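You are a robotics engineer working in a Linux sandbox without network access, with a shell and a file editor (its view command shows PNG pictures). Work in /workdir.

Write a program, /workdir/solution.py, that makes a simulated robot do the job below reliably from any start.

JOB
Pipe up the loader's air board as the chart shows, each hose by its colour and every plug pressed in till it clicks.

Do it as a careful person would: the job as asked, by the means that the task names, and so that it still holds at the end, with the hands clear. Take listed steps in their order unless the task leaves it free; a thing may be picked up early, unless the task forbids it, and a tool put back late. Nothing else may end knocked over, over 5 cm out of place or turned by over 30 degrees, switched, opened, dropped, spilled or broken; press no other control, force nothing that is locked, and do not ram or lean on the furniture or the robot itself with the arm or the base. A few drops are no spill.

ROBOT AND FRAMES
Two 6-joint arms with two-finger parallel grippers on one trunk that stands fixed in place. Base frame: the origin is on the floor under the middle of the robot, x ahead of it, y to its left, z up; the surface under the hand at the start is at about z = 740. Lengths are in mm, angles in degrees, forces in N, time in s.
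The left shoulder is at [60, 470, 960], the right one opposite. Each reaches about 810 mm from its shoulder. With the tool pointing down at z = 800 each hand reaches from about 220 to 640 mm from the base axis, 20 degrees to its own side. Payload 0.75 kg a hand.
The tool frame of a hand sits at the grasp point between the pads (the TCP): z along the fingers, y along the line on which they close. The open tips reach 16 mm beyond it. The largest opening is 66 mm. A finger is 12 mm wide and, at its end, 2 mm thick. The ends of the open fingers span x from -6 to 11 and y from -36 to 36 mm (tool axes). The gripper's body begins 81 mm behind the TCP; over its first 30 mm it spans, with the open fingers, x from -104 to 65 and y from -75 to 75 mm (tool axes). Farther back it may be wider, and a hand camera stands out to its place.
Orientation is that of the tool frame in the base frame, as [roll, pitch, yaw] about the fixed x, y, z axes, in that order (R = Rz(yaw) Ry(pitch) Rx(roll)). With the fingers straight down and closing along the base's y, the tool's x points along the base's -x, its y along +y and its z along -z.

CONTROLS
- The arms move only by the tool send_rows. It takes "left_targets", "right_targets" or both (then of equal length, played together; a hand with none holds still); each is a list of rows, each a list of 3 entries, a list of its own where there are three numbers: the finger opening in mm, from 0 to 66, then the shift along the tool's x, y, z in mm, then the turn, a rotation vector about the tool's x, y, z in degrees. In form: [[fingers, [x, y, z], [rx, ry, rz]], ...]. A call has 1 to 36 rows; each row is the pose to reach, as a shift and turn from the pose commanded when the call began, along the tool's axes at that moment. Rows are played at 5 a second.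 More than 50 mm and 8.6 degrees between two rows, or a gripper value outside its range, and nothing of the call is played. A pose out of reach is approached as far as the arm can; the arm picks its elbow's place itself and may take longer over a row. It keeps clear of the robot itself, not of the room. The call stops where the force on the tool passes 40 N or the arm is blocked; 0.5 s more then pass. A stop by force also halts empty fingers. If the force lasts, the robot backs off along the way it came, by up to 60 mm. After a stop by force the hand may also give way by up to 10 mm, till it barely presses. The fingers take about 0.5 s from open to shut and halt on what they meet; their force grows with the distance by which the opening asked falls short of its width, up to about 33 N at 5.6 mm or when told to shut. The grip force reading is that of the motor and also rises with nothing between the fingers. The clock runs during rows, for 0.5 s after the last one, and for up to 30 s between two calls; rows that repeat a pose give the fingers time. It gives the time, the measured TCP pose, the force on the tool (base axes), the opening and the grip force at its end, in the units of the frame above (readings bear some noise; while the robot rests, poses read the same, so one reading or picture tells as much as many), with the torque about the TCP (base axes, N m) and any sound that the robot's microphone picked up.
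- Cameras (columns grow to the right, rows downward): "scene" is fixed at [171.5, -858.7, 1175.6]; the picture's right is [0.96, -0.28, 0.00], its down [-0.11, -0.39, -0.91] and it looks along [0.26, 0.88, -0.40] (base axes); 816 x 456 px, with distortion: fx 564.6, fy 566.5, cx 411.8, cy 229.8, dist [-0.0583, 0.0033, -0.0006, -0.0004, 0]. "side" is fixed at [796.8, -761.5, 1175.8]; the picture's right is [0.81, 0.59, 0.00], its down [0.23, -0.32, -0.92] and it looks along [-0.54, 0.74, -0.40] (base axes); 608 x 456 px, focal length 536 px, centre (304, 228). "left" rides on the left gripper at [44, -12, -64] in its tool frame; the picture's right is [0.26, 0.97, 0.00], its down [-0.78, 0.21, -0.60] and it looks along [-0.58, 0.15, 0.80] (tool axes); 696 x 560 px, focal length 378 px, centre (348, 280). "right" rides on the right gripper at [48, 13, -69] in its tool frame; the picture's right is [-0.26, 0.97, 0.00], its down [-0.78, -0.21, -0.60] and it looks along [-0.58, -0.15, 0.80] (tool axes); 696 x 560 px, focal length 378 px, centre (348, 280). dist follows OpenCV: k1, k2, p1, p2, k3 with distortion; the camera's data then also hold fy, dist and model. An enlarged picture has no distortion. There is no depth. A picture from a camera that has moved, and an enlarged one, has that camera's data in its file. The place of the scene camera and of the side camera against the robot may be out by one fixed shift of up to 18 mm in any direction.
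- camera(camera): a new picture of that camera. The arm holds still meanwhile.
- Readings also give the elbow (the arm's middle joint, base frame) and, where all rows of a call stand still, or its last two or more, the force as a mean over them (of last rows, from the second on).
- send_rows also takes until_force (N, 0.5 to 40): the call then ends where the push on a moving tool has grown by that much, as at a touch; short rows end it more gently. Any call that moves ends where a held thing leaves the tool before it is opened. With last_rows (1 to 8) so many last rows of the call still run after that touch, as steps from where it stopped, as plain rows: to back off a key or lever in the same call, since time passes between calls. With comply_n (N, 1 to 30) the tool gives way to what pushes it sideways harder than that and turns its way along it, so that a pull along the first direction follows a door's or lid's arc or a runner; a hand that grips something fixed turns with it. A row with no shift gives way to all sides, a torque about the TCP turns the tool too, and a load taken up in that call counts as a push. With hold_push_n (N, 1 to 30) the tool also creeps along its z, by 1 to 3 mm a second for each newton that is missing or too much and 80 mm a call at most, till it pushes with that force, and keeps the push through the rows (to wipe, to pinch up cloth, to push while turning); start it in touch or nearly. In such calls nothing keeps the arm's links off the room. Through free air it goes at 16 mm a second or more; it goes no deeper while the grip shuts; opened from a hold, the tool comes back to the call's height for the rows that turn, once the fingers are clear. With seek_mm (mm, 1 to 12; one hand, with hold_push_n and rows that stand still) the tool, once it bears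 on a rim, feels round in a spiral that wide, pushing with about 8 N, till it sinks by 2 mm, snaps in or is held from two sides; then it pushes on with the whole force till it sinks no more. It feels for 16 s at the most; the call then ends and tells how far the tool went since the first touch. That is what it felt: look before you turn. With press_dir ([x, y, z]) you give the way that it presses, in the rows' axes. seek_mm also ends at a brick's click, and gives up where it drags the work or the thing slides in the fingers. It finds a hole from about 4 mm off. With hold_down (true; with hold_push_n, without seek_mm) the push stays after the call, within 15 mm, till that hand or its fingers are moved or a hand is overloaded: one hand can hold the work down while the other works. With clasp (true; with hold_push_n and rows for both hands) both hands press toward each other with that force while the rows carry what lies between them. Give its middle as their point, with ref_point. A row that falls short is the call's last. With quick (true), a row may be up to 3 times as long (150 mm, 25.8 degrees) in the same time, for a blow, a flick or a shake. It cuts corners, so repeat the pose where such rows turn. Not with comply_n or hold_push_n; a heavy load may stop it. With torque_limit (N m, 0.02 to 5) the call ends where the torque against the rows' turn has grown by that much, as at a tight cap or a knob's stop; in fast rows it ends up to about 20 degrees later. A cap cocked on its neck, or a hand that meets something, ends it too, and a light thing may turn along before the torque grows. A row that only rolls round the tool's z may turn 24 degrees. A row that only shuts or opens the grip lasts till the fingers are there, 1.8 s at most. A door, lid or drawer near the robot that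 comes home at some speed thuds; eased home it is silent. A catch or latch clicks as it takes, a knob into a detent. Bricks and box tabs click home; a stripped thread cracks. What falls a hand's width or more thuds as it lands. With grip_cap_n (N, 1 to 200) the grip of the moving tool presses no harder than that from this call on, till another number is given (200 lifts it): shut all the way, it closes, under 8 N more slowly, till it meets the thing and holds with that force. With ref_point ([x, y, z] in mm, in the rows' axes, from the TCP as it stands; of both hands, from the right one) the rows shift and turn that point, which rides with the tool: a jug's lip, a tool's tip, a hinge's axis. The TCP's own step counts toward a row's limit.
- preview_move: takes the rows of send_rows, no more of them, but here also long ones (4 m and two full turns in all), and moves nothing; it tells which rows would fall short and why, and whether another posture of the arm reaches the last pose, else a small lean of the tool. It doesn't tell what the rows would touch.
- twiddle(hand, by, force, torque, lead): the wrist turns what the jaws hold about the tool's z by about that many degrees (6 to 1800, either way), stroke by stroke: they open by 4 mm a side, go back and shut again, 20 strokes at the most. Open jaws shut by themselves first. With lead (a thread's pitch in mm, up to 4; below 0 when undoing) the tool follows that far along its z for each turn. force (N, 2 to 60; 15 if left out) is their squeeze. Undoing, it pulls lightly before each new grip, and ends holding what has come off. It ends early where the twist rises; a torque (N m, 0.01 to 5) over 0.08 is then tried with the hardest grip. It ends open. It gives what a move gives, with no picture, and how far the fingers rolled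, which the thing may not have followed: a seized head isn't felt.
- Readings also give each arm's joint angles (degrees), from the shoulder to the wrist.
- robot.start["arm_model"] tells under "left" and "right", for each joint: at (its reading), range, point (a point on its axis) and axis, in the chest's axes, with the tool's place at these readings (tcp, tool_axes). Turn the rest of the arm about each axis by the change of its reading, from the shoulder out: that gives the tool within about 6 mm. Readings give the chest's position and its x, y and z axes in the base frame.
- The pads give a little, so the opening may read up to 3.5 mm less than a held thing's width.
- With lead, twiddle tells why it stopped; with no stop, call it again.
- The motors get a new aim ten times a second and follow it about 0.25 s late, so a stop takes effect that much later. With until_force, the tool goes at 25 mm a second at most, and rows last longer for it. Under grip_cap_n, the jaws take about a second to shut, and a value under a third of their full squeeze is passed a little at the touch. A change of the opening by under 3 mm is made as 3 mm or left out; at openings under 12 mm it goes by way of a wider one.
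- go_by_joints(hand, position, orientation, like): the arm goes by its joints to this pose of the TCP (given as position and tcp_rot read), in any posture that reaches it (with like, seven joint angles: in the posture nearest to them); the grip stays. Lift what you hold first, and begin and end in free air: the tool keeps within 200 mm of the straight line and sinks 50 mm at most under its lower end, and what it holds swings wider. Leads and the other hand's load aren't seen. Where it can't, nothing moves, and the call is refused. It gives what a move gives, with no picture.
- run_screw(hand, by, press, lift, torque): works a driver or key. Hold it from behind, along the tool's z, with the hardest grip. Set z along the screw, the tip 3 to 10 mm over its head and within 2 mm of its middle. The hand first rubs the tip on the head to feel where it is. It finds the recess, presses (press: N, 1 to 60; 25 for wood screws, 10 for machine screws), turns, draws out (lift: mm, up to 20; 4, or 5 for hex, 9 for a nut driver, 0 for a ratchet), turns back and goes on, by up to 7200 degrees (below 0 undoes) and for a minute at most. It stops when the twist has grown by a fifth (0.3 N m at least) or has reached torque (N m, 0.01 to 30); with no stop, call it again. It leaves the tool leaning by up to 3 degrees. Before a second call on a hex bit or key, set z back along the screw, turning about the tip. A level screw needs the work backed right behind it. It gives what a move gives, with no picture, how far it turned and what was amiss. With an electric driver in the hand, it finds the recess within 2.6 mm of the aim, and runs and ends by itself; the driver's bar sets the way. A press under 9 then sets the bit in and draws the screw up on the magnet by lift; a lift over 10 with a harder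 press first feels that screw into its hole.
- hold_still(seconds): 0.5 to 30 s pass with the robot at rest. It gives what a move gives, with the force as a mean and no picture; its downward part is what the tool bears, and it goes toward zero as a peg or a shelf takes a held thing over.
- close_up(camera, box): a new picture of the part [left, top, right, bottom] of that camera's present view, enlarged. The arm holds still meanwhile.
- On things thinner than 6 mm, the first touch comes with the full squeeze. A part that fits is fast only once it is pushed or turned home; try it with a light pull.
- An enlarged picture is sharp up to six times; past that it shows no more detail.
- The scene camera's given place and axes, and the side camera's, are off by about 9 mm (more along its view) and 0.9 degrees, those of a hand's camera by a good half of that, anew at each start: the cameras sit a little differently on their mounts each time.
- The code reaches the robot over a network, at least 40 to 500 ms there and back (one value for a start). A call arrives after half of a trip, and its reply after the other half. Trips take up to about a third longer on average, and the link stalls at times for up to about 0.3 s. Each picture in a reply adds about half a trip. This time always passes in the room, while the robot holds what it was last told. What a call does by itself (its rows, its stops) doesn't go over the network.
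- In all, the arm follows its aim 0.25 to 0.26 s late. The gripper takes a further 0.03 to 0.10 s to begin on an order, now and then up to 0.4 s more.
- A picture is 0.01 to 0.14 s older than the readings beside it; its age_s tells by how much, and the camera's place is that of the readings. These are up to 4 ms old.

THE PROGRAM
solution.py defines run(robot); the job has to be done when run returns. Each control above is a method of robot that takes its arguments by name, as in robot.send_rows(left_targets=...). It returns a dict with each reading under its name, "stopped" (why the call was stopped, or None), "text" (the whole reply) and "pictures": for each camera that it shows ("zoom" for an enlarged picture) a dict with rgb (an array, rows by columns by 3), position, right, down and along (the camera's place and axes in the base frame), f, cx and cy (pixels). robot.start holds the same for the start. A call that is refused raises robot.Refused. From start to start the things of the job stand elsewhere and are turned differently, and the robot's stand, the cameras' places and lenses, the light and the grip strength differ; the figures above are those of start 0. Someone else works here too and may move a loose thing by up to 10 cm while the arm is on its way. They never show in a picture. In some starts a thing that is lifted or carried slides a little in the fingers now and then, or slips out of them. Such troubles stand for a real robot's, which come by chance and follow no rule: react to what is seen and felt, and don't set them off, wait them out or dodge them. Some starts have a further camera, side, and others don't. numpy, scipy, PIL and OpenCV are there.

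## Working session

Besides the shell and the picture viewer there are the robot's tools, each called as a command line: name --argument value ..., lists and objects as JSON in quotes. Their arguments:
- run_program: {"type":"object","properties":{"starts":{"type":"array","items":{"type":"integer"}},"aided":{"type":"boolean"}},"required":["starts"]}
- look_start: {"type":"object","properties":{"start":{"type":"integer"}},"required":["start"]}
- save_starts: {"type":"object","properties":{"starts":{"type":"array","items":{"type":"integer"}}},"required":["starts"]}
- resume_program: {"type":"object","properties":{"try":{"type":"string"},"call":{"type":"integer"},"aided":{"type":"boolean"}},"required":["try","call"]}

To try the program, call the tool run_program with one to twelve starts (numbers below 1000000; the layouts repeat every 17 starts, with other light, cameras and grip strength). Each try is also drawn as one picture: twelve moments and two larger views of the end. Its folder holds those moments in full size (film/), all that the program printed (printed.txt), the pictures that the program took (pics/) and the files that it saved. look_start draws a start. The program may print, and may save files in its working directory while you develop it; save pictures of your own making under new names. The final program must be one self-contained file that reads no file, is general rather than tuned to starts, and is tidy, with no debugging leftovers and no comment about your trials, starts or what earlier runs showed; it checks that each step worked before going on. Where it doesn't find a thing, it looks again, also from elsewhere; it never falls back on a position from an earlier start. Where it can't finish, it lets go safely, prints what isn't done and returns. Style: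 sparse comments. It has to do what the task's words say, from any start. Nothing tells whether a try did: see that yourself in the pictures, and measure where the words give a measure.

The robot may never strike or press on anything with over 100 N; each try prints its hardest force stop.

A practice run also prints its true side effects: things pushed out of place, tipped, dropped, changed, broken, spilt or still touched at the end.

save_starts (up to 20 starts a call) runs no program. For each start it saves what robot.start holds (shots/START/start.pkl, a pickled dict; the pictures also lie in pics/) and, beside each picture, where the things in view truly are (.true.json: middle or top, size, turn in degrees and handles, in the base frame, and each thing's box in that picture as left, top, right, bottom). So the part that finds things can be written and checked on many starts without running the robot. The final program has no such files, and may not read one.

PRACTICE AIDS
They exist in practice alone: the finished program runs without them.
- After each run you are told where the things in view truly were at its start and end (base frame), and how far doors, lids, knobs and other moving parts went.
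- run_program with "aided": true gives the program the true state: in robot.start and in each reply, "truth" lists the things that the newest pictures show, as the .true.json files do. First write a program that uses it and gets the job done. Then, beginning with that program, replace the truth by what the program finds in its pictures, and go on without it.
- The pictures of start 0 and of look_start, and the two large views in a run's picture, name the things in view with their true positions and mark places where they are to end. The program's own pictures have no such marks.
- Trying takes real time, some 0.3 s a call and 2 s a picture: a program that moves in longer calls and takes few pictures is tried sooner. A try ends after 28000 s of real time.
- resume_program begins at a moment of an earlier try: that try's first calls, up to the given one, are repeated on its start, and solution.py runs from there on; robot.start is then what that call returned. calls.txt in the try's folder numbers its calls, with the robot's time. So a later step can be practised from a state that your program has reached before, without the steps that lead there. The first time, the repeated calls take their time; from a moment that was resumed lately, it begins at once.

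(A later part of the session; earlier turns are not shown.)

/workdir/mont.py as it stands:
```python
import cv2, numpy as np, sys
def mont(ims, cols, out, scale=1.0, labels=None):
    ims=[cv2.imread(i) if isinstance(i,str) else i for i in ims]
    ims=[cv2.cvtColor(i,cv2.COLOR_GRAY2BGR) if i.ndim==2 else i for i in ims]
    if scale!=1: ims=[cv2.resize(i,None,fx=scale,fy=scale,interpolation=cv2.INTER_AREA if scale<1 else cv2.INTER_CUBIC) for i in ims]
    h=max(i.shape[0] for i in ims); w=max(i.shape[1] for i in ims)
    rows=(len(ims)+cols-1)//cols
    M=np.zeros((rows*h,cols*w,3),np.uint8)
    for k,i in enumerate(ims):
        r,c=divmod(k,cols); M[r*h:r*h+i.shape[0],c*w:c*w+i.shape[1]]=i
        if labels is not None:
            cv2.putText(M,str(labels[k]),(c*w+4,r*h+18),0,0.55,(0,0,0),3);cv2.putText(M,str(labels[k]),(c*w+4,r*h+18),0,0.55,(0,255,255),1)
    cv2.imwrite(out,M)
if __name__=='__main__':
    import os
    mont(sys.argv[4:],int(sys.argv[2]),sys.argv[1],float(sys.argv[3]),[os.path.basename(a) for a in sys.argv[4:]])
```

```bash
cd /workdir && cat src/d_plug.py src/e_arm.py
```

```text
from c_board import *  #DEV

RADIUS, HALF, ROUNDING = 7.5, 14.0, 1.0  # a plug's coloured sleeve
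STEM = 13.0
TINTS = {"red": [1, -0.7, -0.3], "green": [-0.9, 1, -0.1], "blue": [-0.8, -0.2, 1],
         "yellow": [0.2, 0.7, -1], "black": -LIGHT}
HUES = {"red": (2, 16, 0.45), "yellow": (48, 12, 0.55), "green": (132, 35, 0.33), "blue": (219, 20, 0.42)}


class Plug:
    """The middle of a sleeve and the direction of its stem."""

    def __init__(self, colour, centre, axis, score=0.0):
        self.colour, self.centre, self.axis, self.score = colour, centre, unit(axis), score

    @property
    def tip(self):
        return self.centre + self.axis * (HALF + STEM)

    @property
    def lying(self):
        return abs(self.axis[2]) < 0.35

    def carried(self, T):
        return Plug(self.colour, carry(T, self.centre), T[:3, :3] @ self.axis, self.score)

    def __repr__(self):  #DEV
        return f"<{self.colour} {self.centre.round(1)} {self.axis.round(3)} {self.score:.2f}>"  #DEV


def colour_mask(view, colour, darkness=0.42):
    hue, saturation, value = cv2.split(cv2.cvtColor(view.rgb, cv2.COLOR_RGB2HSV))
    if colour == "black":
        mask = (value < darkness * np.percentile(value[::4, ::4], 85)) & (saturation * value < 0.25 * value + 6)
    else:
        middle, width, least = HUES[colour]
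        mask = (np.abs((hue - middle + 180) % 360 - 180) < width) & (saturation > least) & (saturation * value > 16)
    return cv2.morphologyEx(mask.astype(np.uint8), cv2.MORPH_CLOSE, np.ones((3, 3))) & view.free


def sleeve_outline(plug, eye):
    """Points on a sleeve's silhouette, their tangents, outward normals and part numbers."""
    axis, sight = plug.axis, eye - plug.centre
    toward = sight - axis * (sight @ axis)
    near, side = unit(toward), unit(np.cross(axis, toward))
    limb = np.arccos(min(RADIUS / norm(toward), 1))
    radius, half = RADIUS - ROUNDING, HALF - ROUNDING
    rows, parts = [], []
    for s in (-1, 1):
        out = near * np.cos(limb) + s * side * np.sin(limb)
        rows += [(plug.centre + axis * t + out * RADIUS, axis, out) for t in np.linspace(-half, half, 24)]
        parts += [s] * 24
        face_seen = s * (sight @ axis) > half
        for a in np.linspace(-1.25, 1.25, 21):
            if face_seen and abs(radius * np.sin(a)) < (3.8 if s > 0 else 5.3):
                continue
            spoke = near * np.cos(a) * (-1 if face_seen else 1) + side * np.sin(a)
            point, tangent = plug.centre + s * half * axis + radius * spoke, np.cross(axis, spoke)
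            out = unit(np.cross(tangent, eye - point))
            out *= np.sign(out @ (point - plug.centre))
            rows.append((point + out * ROUNDING, tangent, out))
            parts.append(2 * s)
    return *np.array(rows).transpose(1, 0, 2), np.array(parts)


def fit_plug(view, guess, shift, turn, reach):
    """Fit a sleeve to its outline; shift, turn and reach say how far off the guess may be."""
    swings = np.array(across(guess.axis))
    parts = []

    def move(x):
        R = rot(x[3:] @ swings)
        return pose(R, guess.centre + x[:3] - R @ guess.centre)

    def outline(x):
        points, tangents, outward, part = sleeve_outline(guess.carried(move(x)), view.eye)
        shown = ~behind_board(view.eye, points + unit(view.eye - points) * 6)
        points, parts[:] = points[shown], part[shown]
        own = carry(inv(move(x)), points)
        normals = image_normals(view, points, tangents[shown], outward[shown])
        shading = 0.45 * normals * (np.abs(part[shown]) == 1)[:, None]  # dim flanks look a little narrower
        return (lambda y: view.project(carry(move(y), own)) - shading, normals,
                np.tile(TINTS[guess.colour], (len(points), 1)))

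    first = np.clip(reach * view.f / max(view.depth(guess.centre), 30), 4, 60)
    reaches = np.geomspace(first, 3, 5).round().astype(int)
    x, _, met = fit_outline(view, outline, np.zeros(5), np.r_[shift * np.ones(3), turn * np.ones(2)], reaches)
    plug = guess.carried(move(x))
    plug.score = 0.0
    if np.isfinite(met).sum() > 25:
        shares = [met[np.isfinite(met) & np.equal(parts, k)] for k in (-2, -1, 1, 2)]
        plug.score = np.mean([share.mean() for share in shares if len(share) > 3])
    return plug


def share(view, mask, plug, stations, sideways=(0,)):
    """The part of these places on a plug's axis that lies in the mask; nan if they are hidden."""
    side = unit(np.cross(plug.axis, view.eye - plug.centre))
    points = np.array([plug.centre + plug.axis * t + side * s for t in stations for s in sideways])
    pixels = view.project(points)
    seen = view.sees(pixels)
    return sample(mask, pixels, cv2.INTER_NEAREST)[seen].mean() if seen.any() else np.nan


def thick_patches(mask):
    """Middle, direction and half width of the patches that are thicker than what joins them."""
    depth = cv2.distanceTransform(np.pad(mask, 1), cv2.DIST_L2, 5)[1:-1, 1:-1]
    left = depth * (depth >= cv2.dilate(depth, np.ones((9, 9))))
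    for _ in range(25):
        _, half, _, (u, v) = cv2.minMaxLoc(left)
        if half < 5:
            return
        labels = cv2.connectedComponents((depth > 0.68 * half).astype(np.uint8))[1]
        core = labels == labels[v, u]
        left[core] = 0
        pixels = np.argwhere(core)[:, ::-1]
        spread, axes = np.linalg.eigh(np.cov(pixels.T))
        if depth[core].max() <= half and np.sqrt(12 * spread[1]) < 4.5 * half:
            yield pixels.mean(0), axes[:, 1], half


def sleeve_at(view, colour, pixel, way, half):
    """The sleeve that best explains a patch: one lying on the table, else one in any pose."""
    ray = view.rays(pixel)
    centre = view.eye + ray * RADIUS * view.f / half
    if not TABLE - 0.25 * norm(centre - view.eye) < centre[2] < 130 or centre[0] > 150:
        return None
    fits = []
    flat, ahead = view.on_level([pixel, pixel + way], TABLE + RADIUS)
    if norm(flat - centre) < 0.25 * norm(flat - view.eye):
        fits.append(fit_plug(view, Plug(colour, flat, ahead - flat), np.array([5, 5, 0.7]), np.array([2, 15]), 4))
        if fits[0].score > 0.7:
            return fits[0]
    square = unit(unit(view.rays(pixel + way)) - unit(ray))
    for lean in (-0.8, 0, 0.8):
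        fits.append(fit_plug(view, Plug(colour, centre, square + lean * unit(ray)), 20, 25, 4))
    fits = [p for p in fits if p.centre[2] > TABLE - 3 and box_distance(p.centre[None], SOLIDS)[0] > -2]
    return max(fits, key=lambda p: p.score, default=None)


def has_hose(view, mask, plug):
    """How surely a steel ferrule and then a hose follow behind the sleeve."""
    hose = share(view, cv2.dilate(mask, np.ones((3, 3))), plug, np.arange(-25, -34, -2), (-1, 1))
    if angle(plug.axis, view.eye - plug.centre) > 50 and share(view, mask, plug, (-18, -19, -20), (-2, 0, 2)) > 0.7:
        return 0.0
    return 0.45 if np.isnan(hose) else hose


def find_plugs(view, colour):
    """The plugs of one colour in a picture, best first."""
    plugs = []
    for darkness in (0.42, 0.3, 0.2) if colour == "black" else (0,):
        mask = colour_mask(view, colour, darkness)
        for patch in thick_patches(mask):
            plug = sleeve_at(view, colour, *patch)
            if (plug is None or plug.score < 0.55
                    or not share(view, mask, plug, (-10, -3, 3, 10), (-5, 0, 5)) > 0.7
                    or share(view, mask, plug, (-10, -3, 3, 10), (-10, 10)) > 0.6
                    or share(view, mask, plug, (-23, 23), (-6.5, 6.5)) > 0.55):
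                continue
            turned = Plug(colour, plug.centre, -plug.axis, plug.score)
            plug = max(plug, turned, key=lambda p: has_hose(view, mask, p) - 0.6 * p.axis[2])
            if has_hose(view, mask, plug) > 0.4:
                plugs.append(plug)
    return distinct(plugs)


def distinct(plugs):
    kept = []
    for plug in sorted(plugs, key=lambda p: -p.score):
        if all(norm(plug.centre - other.centre) > 14 for other in kept):
            kept.append(plug)
    return kept
from d_plug import *  #DEV
import pickle, time  #DEV
LOG = []  #DEV
def dbg(*a): print(*a, file=open("dbg.txt", "a"))  #DEV
np.set_printoptions(precision=1, suppress=True, linewidth=200)  #DEV

UPPER_ARM, FOREARM, HAND = np.array([59.55, 0, 300]), 300.0, 199.8
SLACK = np.array([0.12, 1.0, 0.3, 0.1, 0.12, 0.0])  # how far a joint trails its command
# Sections of a finger: z, x from, x to, and its inner and outer face from the pad.
FINGER = [[(16, -2.5, 7.5, 0, 2), (-40, -23, 20, 6, 24)],
          [(-40, -23, 20, 6, 24), (-47, -25, 27.5, 7, 24), (-53, -25, 28, 7, 26), (-81, -15, 17, 9, 24)]]
BENCH_COLOUR = np.array([165, 155, 132])
WIDE = 66


class Failed(Exception):
    """A step did not work out."""


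def finger_solids(opening):
    return [np.array([(x, s * (opening / 2 + y), z) for z, x0, x1, y0, y1 in sections
                      for x in (x0, x1) for y in (y0, y1)]) for s in (-1, 1) for sections in FINGER]


def picture_pose(picture):
    axes = np.array([picture["right"], picture["down"], picture["along"]]).T
    return pose(Rotation.from_matrix(axes).as_matrix(), picture["position"])


class Arm:
    """One arm with its camera.  It learns the errors of its readings from views of the board."""

    def __init__(self, robot, side):
        self.robot, self.side = robot, side
        self.sign = 1 if side == "right" else -1
        self.shoulder = np.add(robot.start["arm_model"][side]["point"][1], robot.start["chest position"])
        self.read(robot.start)
        self.command = self.reading
        self.grip = self.opening
        self.droop = np.array([0, -0.45, 0, 0, 0, 0])
        self.mount = inv(self.reading) @ picture_pose(robot.start["pictures"][side])
        self.base = pose(np.eye(3), [-540, 0, TABLE - 740])
        self.errors = np.zeros(18)  # of the base, the joints' zeros and the tool
        self.fixes = []
        self.touch_up, self.fixed_at = np.zeros(6), self.q
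        self.gain = 1.0

    def read(self, reply):
        turn = Rotation.from_euler("xyz", reply[self.side + "_tcp_rot"], degrees=True)
        self.reading = pose(turn.as_matrix(), reply[self.side + "_position"])
        self.opening = reply[self.side + "_opening"]
        self.force = np.array(reply[self.side + "_wrist_force"])
        coarse = np.delete(reply[self.side + "_joint angles"], 2)
        self.q = least_squares(lambda q: np.r_[gap(self.reading, self.forward(q)), (q - coarse) / 4], coarse).x

    def forward(self, q):
        R = rot(EZ * self.sign * q[0]) @ rot(EY * q[1])
        elbow = self.shoulder + R @ UPPER_ARM
        R = R @ rot(EY * (q[2] - 90))
        wrist = elbow + R[:, 0] * FOREARM
        R = R @ rot(EX * self.sign * q[3]) @ rot(EY * q[4]) @ rot(EX * self.sign * q[5]) @ rot(EY * 90)
        return pose(R, wrist + R[:, 2] * HAND)

    def inverse(self, T):
        """Both wrist postures that reach a pose; none if it is too far."""
        wrist = T[:3, 3] - T[:3, 2] * HAND - self.shoulder
        far, upper, crank = norm(wrist), norm(UPPER_ARM), np.arctan2(UPPER_ARM[0], UPPER_ARM[2])
        if not 100 < far < upper + FOREARM - 0.5:
            return []
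        yaw, lift, bend = np.degrees([
            np.arctan2(wrist[1], wrist[0]),
            np.arccos(wrist[2] / far) - np.arccos((upper ** 2 + far ** 2 - FOREARM ** 2) / (2 * upper * far)) - crank,
            np.arccos((far ** 2 - upper ** 2 - FOREARM ** 2) / (2 * upper * FOREARM)) + crank])
        R = (rot(EZ * yaw) @ rot(EY * (lift + bend - 90))).T @ T[:3, :3] @ rot(EY * -90)
        return [np.r_[self.sign * yaw, lift, bend, np.degrees([
            self.sign * np.arctan2(s * R[1, 0], -s * R[2, 0]), s * np.arccos(np.clip(R[0, 0], -1, 1)),
            self.sign * np.arctan2(s * R[0, 1], s * R[0, 2])])] for s in (1, -1)]

    def model(self, q, errors=None):
        """The tool's true pose on the board at joint readings q."""
        e = self.errors if errors is None else errors
        return nudge(e[:6]) @ self.base @ self.forward(q + e[6:12]) @ nudge(e[12:])

    def postures(self, T, margin=2):
        """The joint readings at which the tool truly has the pose T."""
        e = self.errors
        found = [(q - e[6:12] + 180) % 360 - 180
                 for q in self.inverse(inv(nudge(e[:6]) @ self.base) @ T @ inv(nudge(e[12:])))]
        low, high = np.delete(self.robot.start["arm_model"][self.side]["range"], 2, 0).T
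        return [q for q in found if (q > low + margin).all() and (q < high - margin).all()]

    @property
    def correction(self):
        """What the last view showed beyond the model; it fades as the arm moves on."""
        return nudge(self.touch_up * np.exp(-(norm(self.q - self.fixed_at) / 40) ** 2))

    @property
    def tool(self):
        return self.model(self.q) @ self.correction

    def send(self, commands, **options):
        """Play commanded poses as rows and keep track of the command."""
        for first in range(0, len(commands), 36):
            batch = commands[first:first + 36]
            rows = [[float(self.grip), d[:3].tolist(), d[3:].tolist()] for d in (gap(self.command, T) for T in batch)]
            reply = self.robot.send_rows(**{self.side + "_targets": rows}, **options)
            self.read(reply)
            self.command = self.reading if reply["stopped"] else batch[-1]
            extra = {k: v for k, v in reply.items() if not k.startswith(("left", "right", "chest", "text", "clock", "truth", "pictures")) and v}  #DEV
            if extra: dbg("   reply", reply["clock"], extra, self.force)  #DEV
            if reply["stopped"]:
                break
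        return reply

    def follow(self, path, rest=0, **options):
        """Pass through joint readings, leading each joint by as much as it trails."""
        aim = min(self.inverse(self.command) or [self.q], key=lambda q: norm(q - self.q))
        if np.abs(aim - self.q).max() > 20:
            aim = self.q
        lead, heading, commands = aim - self.q, np.zeros(6), [self.command]
        for before, q in zip([self.q] + path, path):
            moves = np.abs(q - before) > 0.04
            heading = np.where(moves, np.sign(q - before), heading)
            lead = np.where(moves, self.droop + SLACK * heading, lead)
            step = gap(commands[-1], self.forward(q + lead))
            count = int(max(norm(step[:3]) / 45, norm(step[3:]) / 7.8)) + 1
            commands += [commands[-1] @ nudge(step * (k + 1) / count) for k in range(count)]
        reply = self.send(commands[1:] + commands[-1:] * rest, **options)
        if not reply["stopped"] and not options:
            self.droop += 0.6 * np.clip(path[-1] - self.q, -0.4, 0.4) * (heading != 0)
        return reply

    def line_path(self, q, start, end, step):
        """Joint readings along a straight way; None if the arm cannot follow it."""
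        way = gap(start, end)
        count = int(max(norm(way[:3]) / step, norm(way[3:]) / 6)) + 1
        path = [q]
        for k in range(count):
            found = self.postures(start @ nudge(way * (k + 1) / count))
            path.append(min(found, key=lambda p: norm(p - path[-1]), default=None))
            if path[-1] is None or np.abs(path[-1] - path[-2]).max() > 40:
                return None
        return path[1:]

    def line(self, T, step=25, rest=3, **options):
        path = self.line_path(self.q, self.model(self.q), T @ inv(self.correction), step)
        if path is None:
            raise Failed("a straight move is out of reach")
        reply = self.follow(path, rest, **options)
        if reply["stopped"] and not options:
            raise Failed("the hand met something")
        return reply

    def swing(self, q):
        """Go through free air by the joints."""
        T = self.forward(q)
        reply = self.robot.go_by_joints(
            hand=self.side, position=T[:3, 3].tolist(), like=np.insert(q, 2, 0).tolist(),
            orientation=Rotation.from_matrix(T[:3, :3]).as_euler("xyz", degrees=True).tolist())
        self.read(reply)
        dbg("   swing", reply["clock"], self.side, q, self.q - q, reply["stopped"] or "")  #DEV
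        self.command = self.reading if reply["stopped"] else T
        self.droop = np.array([0, -0.45, 0, 0, 0, 0])
        if reply["stopped"]:
            raise Failed("the arm met something")

    def fingers(self, opening):
        self.grip = opening
        return self.send([self.command] * 4)

    def view_of(self, picture):
        view = View(picture, self.tool @ self.mount, self.gain)
        for solid in finger_solids(self.opening):
            view.fill(view.free, carry(self.tool, solid), 0)
        view.free = cv2.erode(view.free, np.ones((int(view.f / 50),) * 2))
        LOG.append((self.side, picture["rgb"], view.f, view.centre, self.gain, self.opening, self.mount.copy(), self.q, view.__dict__))  #DEV
        if len(LOG) > 12: LOG[-12] = LOG[-12][:-1] + ({k: v for k, v in LOG[-12][-1].items() if k not in ("rgb", "free")},)  #DEV
        view.n = len(LOG) - 1  #DEV
        return view

    def picture(self):
        reply = self.robot.camera(camera=self.side)
        self.truth = reply.get("truth")  #DEV
        return reply["pictures"][self.side]

    def enlarge(self, view, point, span):
        """An enlarged view, span mm high, around a point of the view just taken."""
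        size = np.array(view.free.shape[::-1])
        half = size / 2 * np.clip(span * view.f / view.depth(point) / size[1], 1 / 6, 0.9)
        middle = np.clip(view.project(point), half, size - half)
        box = np.r_[middle - half, middle + half].round().astype(int).tolist()
        return self.view_of(self.robot.close_up(camera=self.side, box=box)["pictures"]["zoom"])

    def learn(self, view, T, info):
        """Take the camera pose T, found from the board, into the model of the arm."""
        cover = 2 * inv(info + 1e-4 * np.eye(6))
        play = np.diag(np.repeat([0.5, 0.15], 3) ** 2)
        fix = self.q, T, np.linalg.cholesky(inv(cover + play)).T
        self.fixes = [f for f in self.fixes if norm(f[0] - self.q) > 12] + [fix]
        spread = np.r_[40, 40, 20, 1, 1, 5, [2.5] * 6, 1.2, 1.2, 1.2, 0.7, 0.7, 0.7]

        def misfit(e):
            return np.concatenate([W @ gap(seen, self.model(q, e) @ self.mount) for q, seen, W in self.fixes]
                                  + [e / spread])

        self.errors = least_squares(misfit, self.errors, loss="soft_l1", f_scale=2, x_scale=spread,
                                    max_nfev=12 if len(self.fixes) < 8 else 2).x
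        rest = gap(self.model(self.q) @ self.mount, T)
        kept = nudge(play @ np.linalg.solve(play + cover, rest))
        self.touch_up, self.fixed_at = gap(np.eye(4), self.mount @ kept @ inv(self.mount)), self.q
        view.T = self.tool @ self.mount

    def look(self):
        """A new view; where it shows the board, the arm's model learns from it."""
        view = self.view_of(self.picture())
        T, info, met = track_board(view, view.T, 1.5)
        dbg("   look", view.n, self.side, "met %.2f" % met, gap(view.T, T))  #DEV
        view.fixed = met > 0.45
        if view.fixed:
            self.learn(view, T, info)
        return view

    def find_mount(self, pictures):
        """Place the camera by the tips of the open fingers, which are dark in all pictures."""
        greys = [cv2.GaussianBlur(p["rgb"].mean(2), (0, 0), 0.8) for p in pictures]
        dark = np.all([grey < 0.5 * np.percentile(grey, 80) for grey in greys], 0)
        labels = cv2.connectedComponents(dark.astype(np.uint8))[1]
        pixels = np.argwhere(dark & (np.bincount(labels.ravel())[labels] > 5000))[:, ::-1]
        view = View(pictures[0], self.mount)
        planes, sums = np.zeros((3, 3)), np.zeros(3)
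        for s in (-1, 1):
            tip = np.array([7.5, s * self.opening / 2, 16])
            near = pixels[norm(pixels - view.project(tip), axis=1) < 90]
            if not len(near):
                raise Failed("the fingertips are not seen")
            outward = unit(view.project(tip + [1, -0.9 * s, 0]) - view.project(tip))
            ray = unit(view.rays(near[(near @ outward).argmax()] + outward * 1.5))
            plane = np.eye(3) - np.outer(ray, ray)
            planes, sums = planes + plane, sums + plane @ tip
        self.mount = pose(self.mount[:3, :3], np.linalg.solve(planes, sums))
        dbg("mount", self.side, view.eye, self.mount[:3, 3], "miss", norm(plane @ (tip - self.mount[:3, 3])))  #DEV
```

```bash
cd /workdir && cat solution.py | head -150; cat dev.py; cat base.py | head -80
```

```text
import sys; sys.path.insert(0,'/workdir')
from base import *
def run(robot):
    b=Bot(robot); rng=np.random.default_rng(0)
    y0=52 if robot.start['pictures']['scene']['position'][2]>1700 else -45
    b.joint('left',pose(aim(0,0),[330,450,1050]),66)
    for h,s in [('right',-1),('left',1)]:
        for flip in (True,False):
            b.joint(h,pose(aim(-s*10,30,flip),[400,s*300,980]),66)
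            n=0
            while n<(10 if flip else 16):
                az=-s*rng.uniform(-25,40); tilt=rng.uniform(25,75) if flip else rng.uniform(0,60); d=rng.uniform(80,220) if flip else rng.uniform(50,160)
                R=aim(az,tilt,flip); look=R@rot([0,-20 if flip else -5,0])[:,2]
                tgt=np.array([530,y0+s*rng.uniform(-50,260),784.]); p=tgt-look*(d+70)-R@[44,0,-64]
                T=pose(R,p); q=ik(h,T)
                if q is None or p[2]<(880 if flip else 835) or abs(q[3])>165 or abs(q[5])>165 or q[4]<15 or q[1]>66 or carry_low(T)<790: continue
                b.joint(h,T,66); b.rows(h,[[66,[0,0,0],[0,0,0]]]*8); b.pic(h); n+=1
            if flip:
                b.joint(h,pose(aim(0,35,True),[520,y0+s*480,850]),66)
                for g in (66,40,25,12):
                    b.rows(h,[[g,[0,0,0],[0,0,0]]]*4); b.pic(h,tag='fing')
                b.joint(h,pose(aim(-s*10,30,flip),[400,s*300,980]),66)
        b.joint(h,pose(aim(0,0),[330,s*450,1050]),66)
    b.save()
def carry_low(T): return (T@[-110,0,-100,1])[2]
import sys; sys.path.insert(0,'/workdir/src')
from d_plug import *
from mont import mont
import pickle
np.set_printoptions(precision=2,suppress=True,linewidth=200)
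def draw(v,plugs=(),dots=True):
    im=np.clip(v.rgb[...,::-1],0,255).astype(np.uint8).copy()
    if dots:
        for p in getattr(v,'dots',[]): cv2.circle(im,tuple((p*8).astype(int)),10,(0,255,0),-1,16,3)
    for pl in plugs:
        for p in v.project(sleeve_outline(pl,v.eye)[0]): cv2.circle(im,tuple((p*8).astype(int)),10,(255,0,255),-1,16,3)
        t=v.project(pl.tip).astype(int); cv2.circle(im,tuple(t),3,(255,255,0),-1); cv2.putText(im,'%s%.2f'%(pl.colour[:3],pl.score),tuple(t+5),0,.55,(255,255,0),2)
    return im
import numpy as np, cv2, pickle, os
from scipy.spatial.transform import Rotation as Rot

def rot(v): return Rot.from_rotvec(np.asarray(v,float),degrees=True).as_matrix()
def rotvec(R): return Rot.from_matrix(R).as_rotvec(degrees=True)
def pose(R=np.eye(3),p=(0,0,0)):
    T=np.eye(4); T[:3,:3]=R; T[:3,3]=p; return T
inv=np.linalg.inv
def unit(v): return np.asarray(v,float)/np.linalg.norm(v)
DOWN=np.diag([-1.,1,-1])
def aim(az,tilt,flip=False):
    R=rot([0,0,az])@rot([0,-tilt,0])@DOWN
    return R@rot([0,0,180]) if flip else R
TOOL=rot([0,90,0])@rot([0,0,0])
def fk(side,q):
    s=1 if side=='right' else -1
    R=rot([0,0,s*q[0]])@rot([0,q[1],0]); p=np.array([60,-470.*s,960])+R@[59.55,0,300]
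    R=R@rot([0,q[2]-90,0]); p=p+R@[300,0,0]
    R=R@rot([s*q[3],0,0])@rot([0,q[4],0])@rot([s*q[5],0,0])@TOOL
    return pose(R,p+R[:,2]*199.8)
def ik(side,T,near=None):
    s=1 if side=='right' else -1
    w=T[:3,3]-T[:3,2]*199.8-[60,-470.*s,960]
    az=np.degrees(np.arctan2(w[1],w[0])); r=np.hypot(w[0],w[1]); d=np.linalg.norm(w); a=np.hypot(59.55,300)
    if d>a+300-1: return None
    q1=np.degrees(np.arctan2(r,w[2])-np.arccos((a*a+d*d-9e4)/(2*a*d))-np.arctan2(59.55,300))
    q2=np.degrees(np.pi-np.arccos((a*a+9e4-d*d)/(600*a))+np.arctan2(59.55,300))
    R=(rot([0,0,az])@rot([0,q1+q2-90,0])).T@T[:3,:3]@TOOL.T
    e=Rot.from_matrix(R).as_euler('XYX',degrees=True)
    wrap=lambda x:(x+180)%360-180
    sols=[np.array([s*az,q1,q2,s*e[0],e[1],s*e[2]]),np.array([s*az,q1,q2,wrap(s*e[0]+180),-e[1],wrap(s*e[2]+180)])]
    if near is None: return sols[0]
    return min(sols,key=lambda q:np.abs(q-near).sum())
class Bot:
    def __init__(s,robot):
        s.r=robot; s.st=dict(robot.start); s.log=[]; s.truth=robot.start.get('truth')
    def T(s,h): return pose(Rot.from_euler('xyz',s.st[h+'_tcp_rot'],degrees=True).as_matrix(),s.st[h+'_position'])
    def q(s,h): return np.delete(np.array(s.st[h+'_joint angles']),2)
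    def upd(s,r):
        s.st.update(r)
        if 'truth' in r: s.truth=r['truth']
        if r.get('stopped'): print('STOPPED',r['stopped'])
        for k in r:
            if 'sound' in k or 'heard' in k: print('SOUND',k,r[k])
        return r
    def rows(s,h,rows,**kw): return s.upd(s.r.send_rows(**{h+'_targets':rows},**kw))
    def path(s,h,Ts,g,**kw):
        T0=s.T(h)
        for i in range(0,len(Ts),36):
            ch=Ts[i:i+36]; rel=[inv(T0)@T for T in ch]
            r=s.rows(h,[[g,D[:3,3].tolist(),rotvec(D[:3,:3]).tolist()] for D in rel],**kw)
            T0=ch[-1]
            if r['stopped']: break
        return r
    def line(s,h,T,g,step=35,turn=7,hold=0,**kw):
        T0=s.T(h); v=rotvec(T0[:3,:3].T@T[:3,:3]); d=T[:3,3]-T0[:3,3]
        n=int(max(1,np.ceil(np.linalg.norm(d)/step),np.ceil(np.linalg.norm(v)/turn)))
        Ts=[pose(T0[:3,:3]@rot(v*k/n),T0[:3,3]+d*k/n) for k in range(1,n+1)]
        return s.path(h,Ts+[Ts[-1]]*hold,g,**kw)
    def joint(s,h,T,g):
        q0=s.q(h); q1=ik(h,T)
        for n in range(1,200):
            Ts=[fk(h,q0+(q1-q0)*k/n) for k in range(n+1)]
            D=[inv(a)@b for a,b in zip(Ts,Ts[1:])]
            if max(np.linalg.norm(d[:3,3]) for d in D)<42 and max(np.linalg.norm(rotvec(d[:3,:3])) for d in D)<8: break
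        return s.path(h,Ts[1:],g)
    def pic(s,cam,box=None,tag=''):
        r=s.r.camera(camera=cam) if box is None else s.r.close_up(camera=cam,box=box)
        if 'truth' in r: s.truth=r['truth']
        p=r['pictures'][cam if box is None else 'zoom']
        s.log.append(dict(cam=cam,box=box,tag=tag,pic=p,st={k:v for k,v in s.st.items() if k!='pictures'},truth=s.truth))
        return p
    def save(s,n='log.pkl'): pickle.dump(s.log,open(n,'wb'))

def camT(p): return pose(Rot.from_matrix(np.array([p['right'],p['down'],p['along']]).T).as_matrix(),p['position'])
def proj(p,X,C=None):
    C=camT(p) if C is None else C
    Y=(np.asarray(X,float)-C[:3,3])@C[:3,:3]; x=Y[...,0]/Y[...,2]; y=Y[...,1]/Y[...,2]
    if p.get('dist') is not None:
        k1,k2,p1,p2,k3=p['dist']; r=x*x+y*y; g=1+k1*r+k2*r*r+k3*r**3
```

View /workdir/start0/pics/000_scene.png

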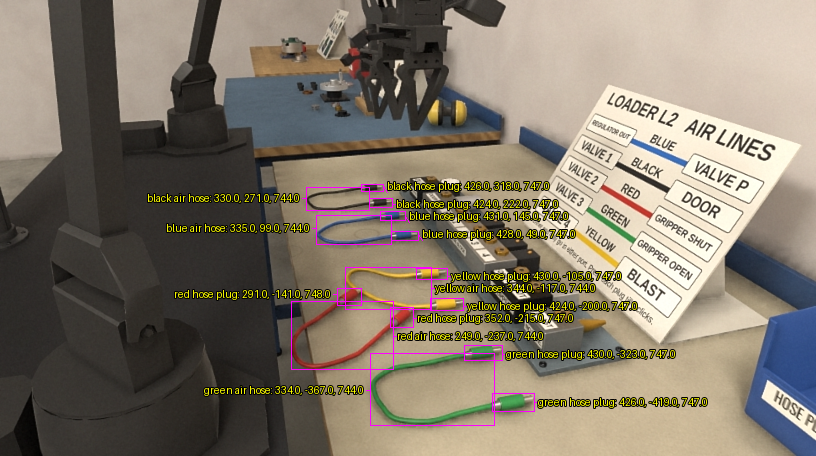

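```bash
cd /workdir && ls tmp runs runs/005_start9 runs/005_start9/pics | head -120; python3 -c "
import pickle
s=pickle.load(open('shots/0/start.pkl','rb'))
print(s.keys()); print(s['arm_model']['left']['range']); print(s['text'][:1500])"
```

```text
runs:
002_start0
003_start0
004_start9
005_start9
006_start1
006_start9
007_start0
007_start9

runs/005_start9:
calls.txt
film
film.png
log.pkl
pics
printed.txt
solution.py

runs/005_start9/pics:
000_left.json
000_left.png
000_right.json
000_right.png
000_scene.json
000_scene.png
000_side.json
000_side.png
007_left.json
007_left.png
013_left.json
013_left.png
015_left.json
015_left.png
017_side.json
017_side.png
020_side.json
020_side.png
021_left.json
021_left.png
023_side.json
023_side.png
024_left.json
024_left.png
025_scene.json
025_scene.png
027_side.json
027_side.png
029_side.json
029_side.png
032_side.json
032_side.png

tmp:
K.pkl
O0left.pkl
O0right.pkl
O9left.pkl
O9right.pkl
P.pkl
V.pkl
a.png
sc0.png
sc1.png
sc2.png
dict_keys(['stopped', 'text', 'clock', 'left_position', 'left_tcp_rot', 'left_wrist_force', 'left_moment', 'left_opening', 'left_gripper_force', 'left_joint angles', 'left_elbow', 'right_position', 'right_tcp_rot', 'right_wrist_force', 'right_moment', 'right_opening', 'right_gripper_force', 'right_joint angles', 'right_elbow', 'chest position', 'chest axes', 'pictures', 'arm_model'])
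[[-175.0, 175.0], [-104.0, 70.0], [0.0, 0.0], [2.0, 178.0], [-175.0, 175.0], [-105.0, 126.0], [-175.0, 175.0]]
clock: 0.0
left_position: [398.5, 126.2, 969.9]
left_tcp_rot: [179.4, -0.5, 180.0]
left_wrist_force: [-0.6, 0.7, 1.0]
left_moment: [0.01, 0.03, -0.03]
left_opening: 66.0
left_gripper_force: 0.1
left_joint angles: [45.5, 26.5, 0.0, 69.7, 0.0, 84.6, 45.4]
left_elbow: [191.1, 337.1, 1202.0]
right_position: [357.8, -217.1, 1035.8]
right_tcp_rot: [-179.6, -0.5, -179.8]
right_wrist_force: [-0.2, 0.2, -0.2]
right_moment: [-0.01, -0.02, -0.02]
right_opening: 66.0
right_gripper_force: 0.1
right_joint angles: [40.3, 6.6, 0.0, 86.4, 0.1, 87.7, 40.1]
right_elbow: [130.9, -408.9, 1251.1]
chest position: [-0.1, 0.1, 959.9]
chest axes: [[1.0, 0.0004, 0.0], [-0.0004, 1.0, 0.0], [0.0, 0.0, 1.0]]
```

```bash
cd /workdir && cat runs/005_start9/solution.py; cd runs/005_start9/pics && python3 ../../../mont.py /workdir/tmp/a.png 3 0.8 013_left.png 015_left.png 017_side.png 020_side.png 023_side.png 024_left.png 027_side.png 029_side.png 032_side.png
```

```text
import sys; sys.path.insert(0,'/workdir')
from base import *
def run(robot):
    np.set_printoptions(precision=1,suppress=True)
    b=Bot(robot)
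    h='left'
    b.joint(h,pose(aim(0,35,True),[425,370,900]),40)
    def go(T,g,n=3):
        for k in range(n):
            b.line(h,T,g,hold=10)
        print(b.T(h)[:3,3]-T[:3,3],b.st[h+'_wrist_force'])
    def tr(): print([(t['centre'],t.get('yaw'),t.get('tilt')) for t in b.truth if 'black hose plug' in t['name']])
    go(pose(aim(5,35,True),[424,385,790]),40); b.pic(h)
    go(pose(aim(5,35,True),[424,385,757]),40); b.pic(h)
    b.rows(h,[[0,[0,0,0],[0,0,0]]]*4); print(b.st[h+'_opening'],b.st[h+'_gripper_force']); b.pic(h)
    b.line(h,pose(aim(0,35,True),[425,370,850]),0); b.pic('side'); tr()
    b.joint(h,pose(aim(0,55),[425,370,870]),0); b.pic('side'); b.pic(h); tr()
    b.joint(h,pose(aim(0,55),[520,330,830]),0); b.pic('side'); b.pic(h); b.pic('scene'); tr()
    b.joint(h,pose(aim(0,55),[520,230,830]),0); b.pic('side'); tr()
    b.joint(h,pose(aim(0,55),[480,330,1020]),0); b.pic('side'); tr()
    b.joint(h,pose(aim(0,55),[420,330,840]),0); b.pic('side'); tr()
    b.save()
```

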